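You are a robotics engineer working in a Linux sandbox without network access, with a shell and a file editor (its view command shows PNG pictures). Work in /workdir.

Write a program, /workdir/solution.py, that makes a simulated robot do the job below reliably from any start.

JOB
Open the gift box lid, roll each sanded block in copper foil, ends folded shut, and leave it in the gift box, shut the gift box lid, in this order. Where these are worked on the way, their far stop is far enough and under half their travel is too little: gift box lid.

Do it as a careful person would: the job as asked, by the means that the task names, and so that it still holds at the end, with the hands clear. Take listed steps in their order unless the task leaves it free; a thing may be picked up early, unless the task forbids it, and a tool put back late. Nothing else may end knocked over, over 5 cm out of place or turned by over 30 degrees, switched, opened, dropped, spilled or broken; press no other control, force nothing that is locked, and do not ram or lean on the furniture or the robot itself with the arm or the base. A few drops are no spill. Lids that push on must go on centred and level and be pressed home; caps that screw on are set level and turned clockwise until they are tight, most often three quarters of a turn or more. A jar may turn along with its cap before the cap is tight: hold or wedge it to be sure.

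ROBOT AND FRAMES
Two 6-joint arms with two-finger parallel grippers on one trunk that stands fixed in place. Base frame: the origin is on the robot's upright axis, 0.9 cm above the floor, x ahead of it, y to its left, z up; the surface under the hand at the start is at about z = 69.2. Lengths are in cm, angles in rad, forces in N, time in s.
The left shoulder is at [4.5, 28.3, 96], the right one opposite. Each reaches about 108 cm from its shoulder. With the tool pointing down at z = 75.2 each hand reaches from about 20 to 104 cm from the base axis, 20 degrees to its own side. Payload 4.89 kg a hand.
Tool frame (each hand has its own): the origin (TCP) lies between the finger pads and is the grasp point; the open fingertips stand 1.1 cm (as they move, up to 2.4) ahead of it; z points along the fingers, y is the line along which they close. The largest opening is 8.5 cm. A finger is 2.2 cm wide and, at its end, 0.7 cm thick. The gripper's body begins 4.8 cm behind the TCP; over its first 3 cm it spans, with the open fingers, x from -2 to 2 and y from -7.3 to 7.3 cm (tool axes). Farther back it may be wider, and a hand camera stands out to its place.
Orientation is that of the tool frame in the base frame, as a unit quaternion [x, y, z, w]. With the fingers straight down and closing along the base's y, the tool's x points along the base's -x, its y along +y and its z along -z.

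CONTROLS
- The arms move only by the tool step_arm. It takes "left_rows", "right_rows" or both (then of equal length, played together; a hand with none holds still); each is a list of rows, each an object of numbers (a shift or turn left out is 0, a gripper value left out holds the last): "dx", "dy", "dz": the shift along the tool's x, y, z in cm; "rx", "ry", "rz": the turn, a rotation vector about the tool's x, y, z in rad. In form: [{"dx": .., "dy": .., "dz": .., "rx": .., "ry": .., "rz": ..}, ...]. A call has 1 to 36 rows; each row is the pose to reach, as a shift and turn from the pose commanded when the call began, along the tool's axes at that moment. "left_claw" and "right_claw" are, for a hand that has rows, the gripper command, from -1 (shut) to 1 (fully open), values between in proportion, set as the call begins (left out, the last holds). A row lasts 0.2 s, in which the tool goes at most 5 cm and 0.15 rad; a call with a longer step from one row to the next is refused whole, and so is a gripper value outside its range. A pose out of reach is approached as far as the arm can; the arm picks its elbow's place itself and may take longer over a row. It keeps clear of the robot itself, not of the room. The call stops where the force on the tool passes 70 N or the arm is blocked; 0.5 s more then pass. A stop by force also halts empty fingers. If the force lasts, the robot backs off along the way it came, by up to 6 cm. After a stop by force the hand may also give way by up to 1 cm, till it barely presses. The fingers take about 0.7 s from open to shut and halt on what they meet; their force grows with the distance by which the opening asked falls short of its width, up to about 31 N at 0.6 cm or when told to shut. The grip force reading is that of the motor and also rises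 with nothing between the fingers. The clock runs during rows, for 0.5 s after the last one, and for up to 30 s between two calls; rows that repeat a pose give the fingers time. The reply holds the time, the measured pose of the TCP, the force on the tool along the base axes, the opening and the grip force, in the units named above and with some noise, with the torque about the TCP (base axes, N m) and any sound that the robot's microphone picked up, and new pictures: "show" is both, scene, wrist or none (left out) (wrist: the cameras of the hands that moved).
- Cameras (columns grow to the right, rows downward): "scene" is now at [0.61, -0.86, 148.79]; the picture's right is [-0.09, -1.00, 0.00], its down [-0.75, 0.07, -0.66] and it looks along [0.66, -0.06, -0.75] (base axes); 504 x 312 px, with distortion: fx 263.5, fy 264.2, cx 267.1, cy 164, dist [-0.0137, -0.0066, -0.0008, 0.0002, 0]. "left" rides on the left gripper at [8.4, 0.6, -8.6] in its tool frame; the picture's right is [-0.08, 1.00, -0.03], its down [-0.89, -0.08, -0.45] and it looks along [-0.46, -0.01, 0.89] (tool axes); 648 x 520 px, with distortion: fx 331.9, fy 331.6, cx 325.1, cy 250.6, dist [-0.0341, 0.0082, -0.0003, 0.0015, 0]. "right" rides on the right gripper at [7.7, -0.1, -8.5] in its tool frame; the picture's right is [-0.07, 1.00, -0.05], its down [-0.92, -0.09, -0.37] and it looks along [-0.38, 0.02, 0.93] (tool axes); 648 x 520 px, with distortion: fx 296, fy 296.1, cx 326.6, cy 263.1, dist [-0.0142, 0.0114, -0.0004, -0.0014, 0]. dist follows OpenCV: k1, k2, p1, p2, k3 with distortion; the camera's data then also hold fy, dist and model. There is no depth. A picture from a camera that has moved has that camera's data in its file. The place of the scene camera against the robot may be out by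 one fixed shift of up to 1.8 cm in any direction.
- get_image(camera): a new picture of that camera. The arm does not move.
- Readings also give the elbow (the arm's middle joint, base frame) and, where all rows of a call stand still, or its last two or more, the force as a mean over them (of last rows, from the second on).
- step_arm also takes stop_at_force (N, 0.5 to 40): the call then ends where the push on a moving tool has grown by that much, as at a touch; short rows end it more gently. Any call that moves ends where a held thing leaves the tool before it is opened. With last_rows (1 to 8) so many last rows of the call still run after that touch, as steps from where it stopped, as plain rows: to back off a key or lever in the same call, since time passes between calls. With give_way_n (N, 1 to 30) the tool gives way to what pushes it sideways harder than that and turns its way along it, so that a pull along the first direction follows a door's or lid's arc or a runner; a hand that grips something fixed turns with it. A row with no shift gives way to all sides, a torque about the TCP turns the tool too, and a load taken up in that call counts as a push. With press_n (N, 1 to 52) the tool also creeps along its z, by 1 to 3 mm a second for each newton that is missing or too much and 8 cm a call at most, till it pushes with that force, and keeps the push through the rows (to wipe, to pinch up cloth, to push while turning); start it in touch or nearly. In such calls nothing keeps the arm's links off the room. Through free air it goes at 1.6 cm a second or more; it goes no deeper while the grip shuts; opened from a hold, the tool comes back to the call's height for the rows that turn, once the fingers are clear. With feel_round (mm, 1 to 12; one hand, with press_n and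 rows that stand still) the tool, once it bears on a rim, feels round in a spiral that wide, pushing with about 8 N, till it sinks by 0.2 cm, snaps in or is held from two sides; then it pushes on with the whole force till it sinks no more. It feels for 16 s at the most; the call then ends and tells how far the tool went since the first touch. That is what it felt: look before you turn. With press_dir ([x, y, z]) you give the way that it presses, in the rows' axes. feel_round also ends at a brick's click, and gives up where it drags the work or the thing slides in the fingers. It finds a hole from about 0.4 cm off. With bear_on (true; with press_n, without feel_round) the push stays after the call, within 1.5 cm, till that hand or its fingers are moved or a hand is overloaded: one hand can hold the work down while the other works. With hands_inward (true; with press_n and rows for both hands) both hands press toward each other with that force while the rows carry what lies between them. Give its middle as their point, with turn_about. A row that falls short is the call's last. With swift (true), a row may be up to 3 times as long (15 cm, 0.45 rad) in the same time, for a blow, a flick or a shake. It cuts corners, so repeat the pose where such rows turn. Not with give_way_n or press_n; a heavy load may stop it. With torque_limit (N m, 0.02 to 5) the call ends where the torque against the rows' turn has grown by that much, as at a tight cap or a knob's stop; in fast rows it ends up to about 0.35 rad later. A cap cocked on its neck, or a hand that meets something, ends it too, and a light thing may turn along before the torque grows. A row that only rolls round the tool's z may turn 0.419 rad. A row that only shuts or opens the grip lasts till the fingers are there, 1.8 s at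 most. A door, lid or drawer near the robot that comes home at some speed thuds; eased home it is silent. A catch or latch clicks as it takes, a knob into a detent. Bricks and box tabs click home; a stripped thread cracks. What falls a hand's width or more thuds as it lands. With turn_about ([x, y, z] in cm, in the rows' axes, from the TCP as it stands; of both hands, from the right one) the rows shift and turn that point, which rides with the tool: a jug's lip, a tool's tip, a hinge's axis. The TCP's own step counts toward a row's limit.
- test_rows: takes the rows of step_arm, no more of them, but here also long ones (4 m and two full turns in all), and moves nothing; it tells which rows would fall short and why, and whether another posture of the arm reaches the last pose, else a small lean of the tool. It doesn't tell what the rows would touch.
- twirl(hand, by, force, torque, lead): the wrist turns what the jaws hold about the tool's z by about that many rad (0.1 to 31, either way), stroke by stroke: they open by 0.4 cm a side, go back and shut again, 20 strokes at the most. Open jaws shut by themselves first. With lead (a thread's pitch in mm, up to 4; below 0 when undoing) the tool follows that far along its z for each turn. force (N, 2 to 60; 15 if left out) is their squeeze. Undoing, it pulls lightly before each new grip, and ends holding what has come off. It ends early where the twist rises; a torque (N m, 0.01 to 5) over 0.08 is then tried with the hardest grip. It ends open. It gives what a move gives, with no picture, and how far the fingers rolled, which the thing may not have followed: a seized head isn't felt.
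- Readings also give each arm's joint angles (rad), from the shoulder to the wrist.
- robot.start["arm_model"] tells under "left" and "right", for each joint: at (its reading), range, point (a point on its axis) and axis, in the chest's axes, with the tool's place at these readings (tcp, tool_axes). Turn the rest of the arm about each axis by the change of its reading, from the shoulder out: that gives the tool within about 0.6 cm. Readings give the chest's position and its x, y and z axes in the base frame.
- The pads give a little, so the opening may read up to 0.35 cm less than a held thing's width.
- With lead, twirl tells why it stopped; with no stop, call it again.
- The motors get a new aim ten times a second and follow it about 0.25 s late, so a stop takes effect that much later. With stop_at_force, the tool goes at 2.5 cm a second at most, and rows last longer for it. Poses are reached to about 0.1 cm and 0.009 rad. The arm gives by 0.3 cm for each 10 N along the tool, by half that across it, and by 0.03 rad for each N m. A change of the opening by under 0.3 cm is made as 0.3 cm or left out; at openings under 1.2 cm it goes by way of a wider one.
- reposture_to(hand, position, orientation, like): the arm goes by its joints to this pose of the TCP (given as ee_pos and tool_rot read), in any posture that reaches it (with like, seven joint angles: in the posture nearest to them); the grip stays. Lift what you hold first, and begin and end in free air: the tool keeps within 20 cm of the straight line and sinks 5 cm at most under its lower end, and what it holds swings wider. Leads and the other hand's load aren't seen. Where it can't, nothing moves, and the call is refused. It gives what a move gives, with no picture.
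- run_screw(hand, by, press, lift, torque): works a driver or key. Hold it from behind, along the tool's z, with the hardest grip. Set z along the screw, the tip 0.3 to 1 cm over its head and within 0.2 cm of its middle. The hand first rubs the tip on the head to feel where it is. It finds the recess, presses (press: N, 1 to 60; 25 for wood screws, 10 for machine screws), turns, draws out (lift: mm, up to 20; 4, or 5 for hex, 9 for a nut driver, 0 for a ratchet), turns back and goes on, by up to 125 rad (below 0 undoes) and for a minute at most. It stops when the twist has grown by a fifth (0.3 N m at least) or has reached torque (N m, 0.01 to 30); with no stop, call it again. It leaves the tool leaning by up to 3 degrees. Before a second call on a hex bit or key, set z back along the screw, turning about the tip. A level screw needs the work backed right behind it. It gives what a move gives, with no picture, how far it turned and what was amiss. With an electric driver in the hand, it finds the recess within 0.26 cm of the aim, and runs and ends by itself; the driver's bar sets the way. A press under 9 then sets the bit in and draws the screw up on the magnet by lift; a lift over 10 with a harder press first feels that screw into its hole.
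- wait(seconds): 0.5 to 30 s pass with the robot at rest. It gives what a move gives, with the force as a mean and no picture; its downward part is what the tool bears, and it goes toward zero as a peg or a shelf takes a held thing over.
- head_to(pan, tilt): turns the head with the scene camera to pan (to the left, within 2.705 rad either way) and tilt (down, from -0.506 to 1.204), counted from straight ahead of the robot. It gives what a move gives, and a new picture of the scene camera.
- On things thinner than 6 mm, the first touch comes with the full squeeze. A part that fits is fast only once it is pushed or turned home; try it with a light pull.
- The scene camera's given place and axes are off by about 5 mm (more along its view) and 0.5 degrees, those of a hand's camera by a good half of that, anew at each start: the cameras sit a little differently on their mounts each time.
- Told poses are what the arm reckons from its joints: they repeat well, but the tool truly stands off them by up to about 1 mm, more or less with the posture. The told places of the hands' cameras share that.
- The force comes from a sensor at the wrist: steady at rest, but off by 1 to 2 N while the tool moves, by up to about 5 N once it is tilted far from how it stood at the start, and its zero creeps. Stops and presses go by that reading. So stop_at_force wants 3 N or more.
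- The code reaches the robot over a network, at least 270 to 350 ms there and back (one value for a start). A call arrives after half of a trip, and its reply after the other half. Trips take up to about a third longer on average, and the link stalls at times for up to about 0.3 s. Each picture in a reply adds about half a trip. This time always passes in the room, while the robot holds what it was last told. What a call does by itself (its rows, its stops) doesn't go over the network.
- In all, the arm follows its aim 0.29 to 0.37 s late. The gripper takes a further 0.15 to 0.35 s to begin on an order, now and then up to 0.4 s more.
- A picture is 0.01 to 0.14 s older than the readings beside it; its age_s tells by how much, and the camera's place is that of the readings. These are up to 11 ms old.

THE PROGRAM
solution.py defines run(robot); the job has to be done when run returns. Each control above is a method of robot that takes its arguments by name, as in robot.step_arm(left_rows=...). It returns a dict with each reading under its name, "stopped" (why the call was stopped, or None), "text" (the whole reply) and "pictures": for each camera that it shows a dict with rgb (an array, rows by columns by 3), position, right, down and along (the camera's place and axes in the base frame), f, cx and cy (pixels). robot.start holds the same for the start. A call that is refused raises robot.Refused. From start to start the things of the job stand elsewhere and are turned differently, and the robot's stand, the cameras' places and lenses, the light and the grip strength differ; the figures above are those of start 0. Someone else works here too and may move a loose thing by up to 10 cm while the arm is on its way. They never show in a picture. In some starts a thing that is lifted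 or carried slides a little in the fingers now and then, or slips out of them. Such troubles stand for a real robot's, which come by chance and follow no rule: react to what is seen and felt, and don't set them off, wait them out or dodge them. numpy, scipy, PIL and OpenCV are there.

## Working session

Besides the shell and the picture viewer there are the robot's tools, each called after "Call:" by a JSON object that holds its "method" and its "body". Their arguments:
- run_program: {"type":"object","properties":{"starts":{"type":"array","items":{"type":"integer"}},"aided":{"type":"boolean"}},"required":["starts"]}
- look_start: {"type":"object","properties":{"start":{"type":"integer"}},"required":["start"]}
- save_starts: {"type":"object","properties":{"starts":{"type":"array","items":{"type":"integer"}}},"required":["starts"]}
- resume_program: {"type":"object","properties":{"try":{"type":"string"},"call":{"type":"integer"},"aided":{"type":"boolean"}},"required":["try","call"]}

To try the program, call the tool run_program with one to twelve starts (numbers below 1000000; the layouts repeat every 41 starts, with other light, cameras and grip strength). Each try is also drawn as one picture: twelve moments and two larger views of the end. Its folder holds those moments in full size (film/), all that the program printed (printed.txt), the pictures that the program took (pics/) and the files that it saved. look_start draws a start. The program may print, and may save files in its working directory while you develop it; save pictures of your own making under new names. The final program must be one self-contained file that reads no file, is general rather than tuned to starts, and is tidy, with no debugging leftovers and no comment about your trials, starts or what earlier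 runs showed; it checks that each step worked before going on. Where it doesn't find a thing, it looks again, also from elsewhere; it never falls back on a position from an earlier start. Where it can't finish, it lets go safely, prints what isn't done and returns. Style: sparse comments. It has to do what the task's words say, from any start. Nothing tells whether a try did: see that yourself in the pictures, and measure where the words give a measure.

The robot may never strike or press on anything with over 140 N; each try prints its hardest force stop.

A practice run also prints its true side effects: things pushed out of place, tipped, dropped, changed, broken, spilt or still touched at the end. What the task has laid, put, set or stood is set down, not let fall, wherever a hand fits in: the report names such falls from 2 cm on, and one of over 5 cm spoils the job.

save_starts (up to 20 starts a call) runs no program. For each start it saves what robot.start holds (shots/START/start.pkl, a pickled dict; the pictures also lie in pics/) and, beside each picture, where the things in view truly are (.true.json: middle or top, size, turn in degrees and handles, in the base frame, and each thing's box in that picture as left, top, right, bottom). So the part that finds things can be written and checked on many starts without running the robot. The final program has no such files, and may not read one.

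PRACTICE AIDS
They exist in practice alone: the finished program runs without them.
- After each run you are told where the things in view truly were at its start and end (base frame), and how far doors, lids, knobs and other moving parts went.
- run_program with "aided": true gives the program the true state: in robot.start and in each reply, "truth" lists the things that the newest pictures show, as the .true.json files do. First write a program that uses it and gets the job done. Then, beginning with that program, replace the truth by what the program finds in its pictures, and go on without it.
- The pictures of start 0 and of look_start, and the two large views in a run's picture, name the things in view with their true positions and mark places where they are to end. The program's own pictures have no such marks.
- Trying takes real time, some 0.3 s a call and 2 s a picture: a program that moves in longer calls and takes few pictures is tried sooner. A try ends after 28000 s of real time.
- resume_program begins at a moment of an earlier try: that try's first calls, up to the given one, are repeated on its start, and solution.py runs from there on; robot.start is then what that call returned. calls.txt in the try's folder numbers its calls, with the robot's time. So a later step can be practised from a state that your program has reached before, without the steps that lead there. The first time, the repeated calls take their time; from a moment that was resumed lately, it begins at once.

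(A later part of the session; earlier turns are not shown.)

View /tmp/m.png

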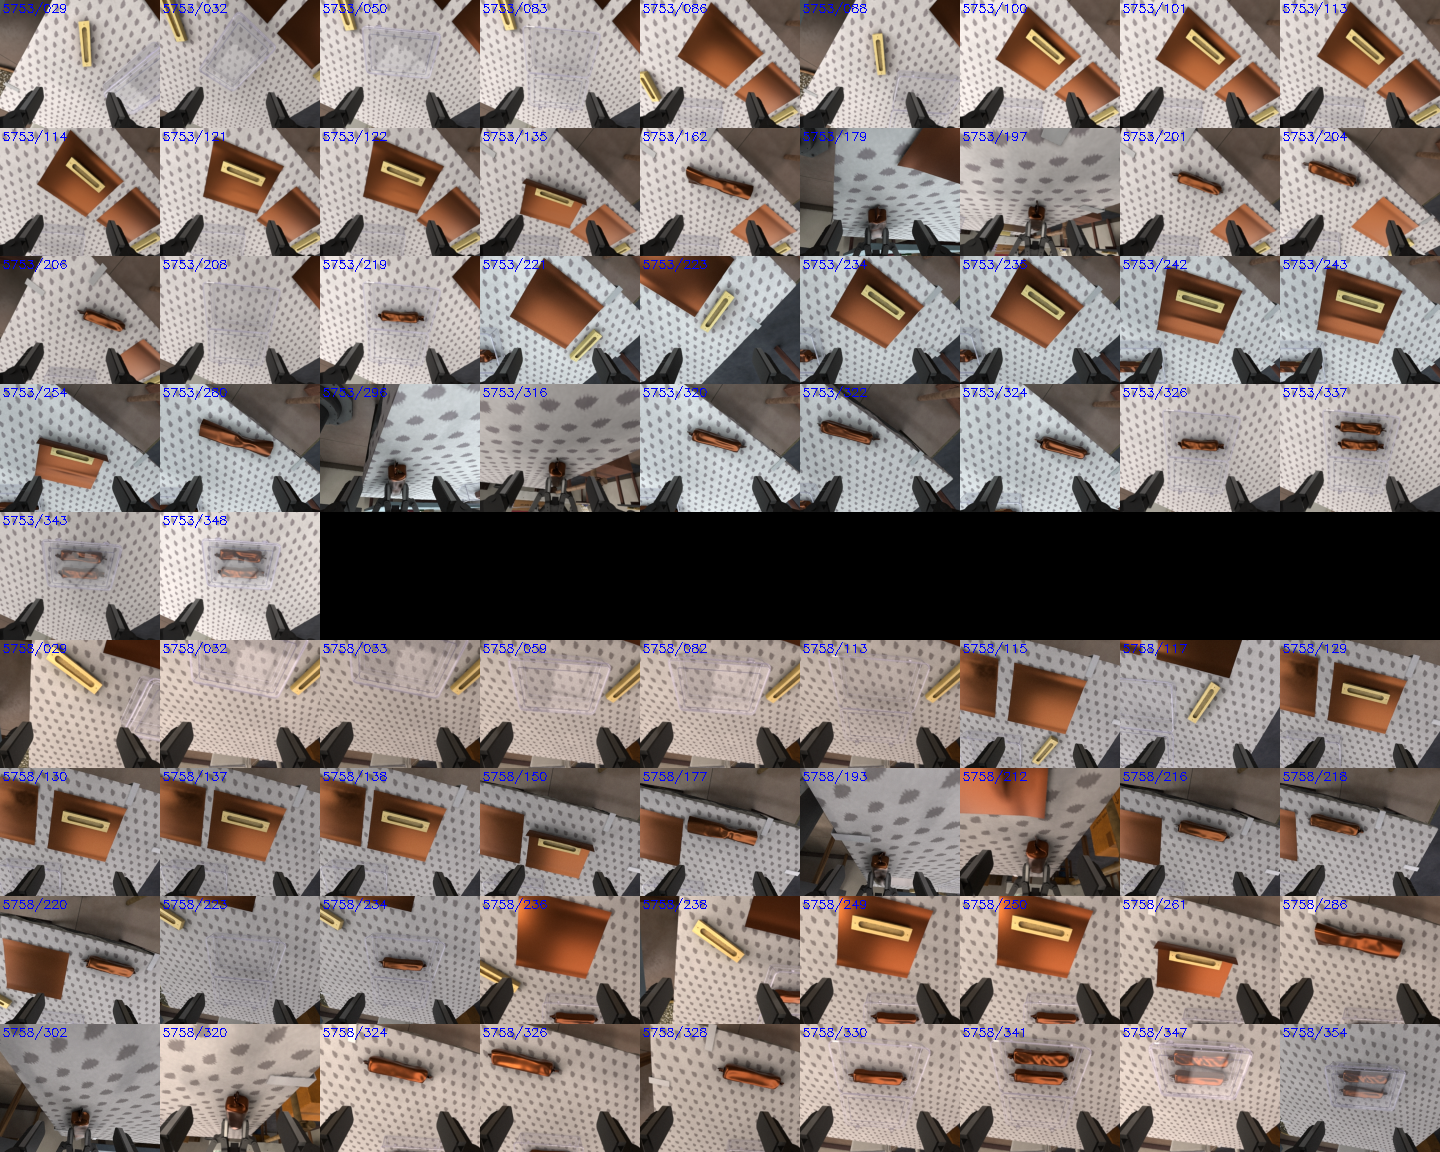

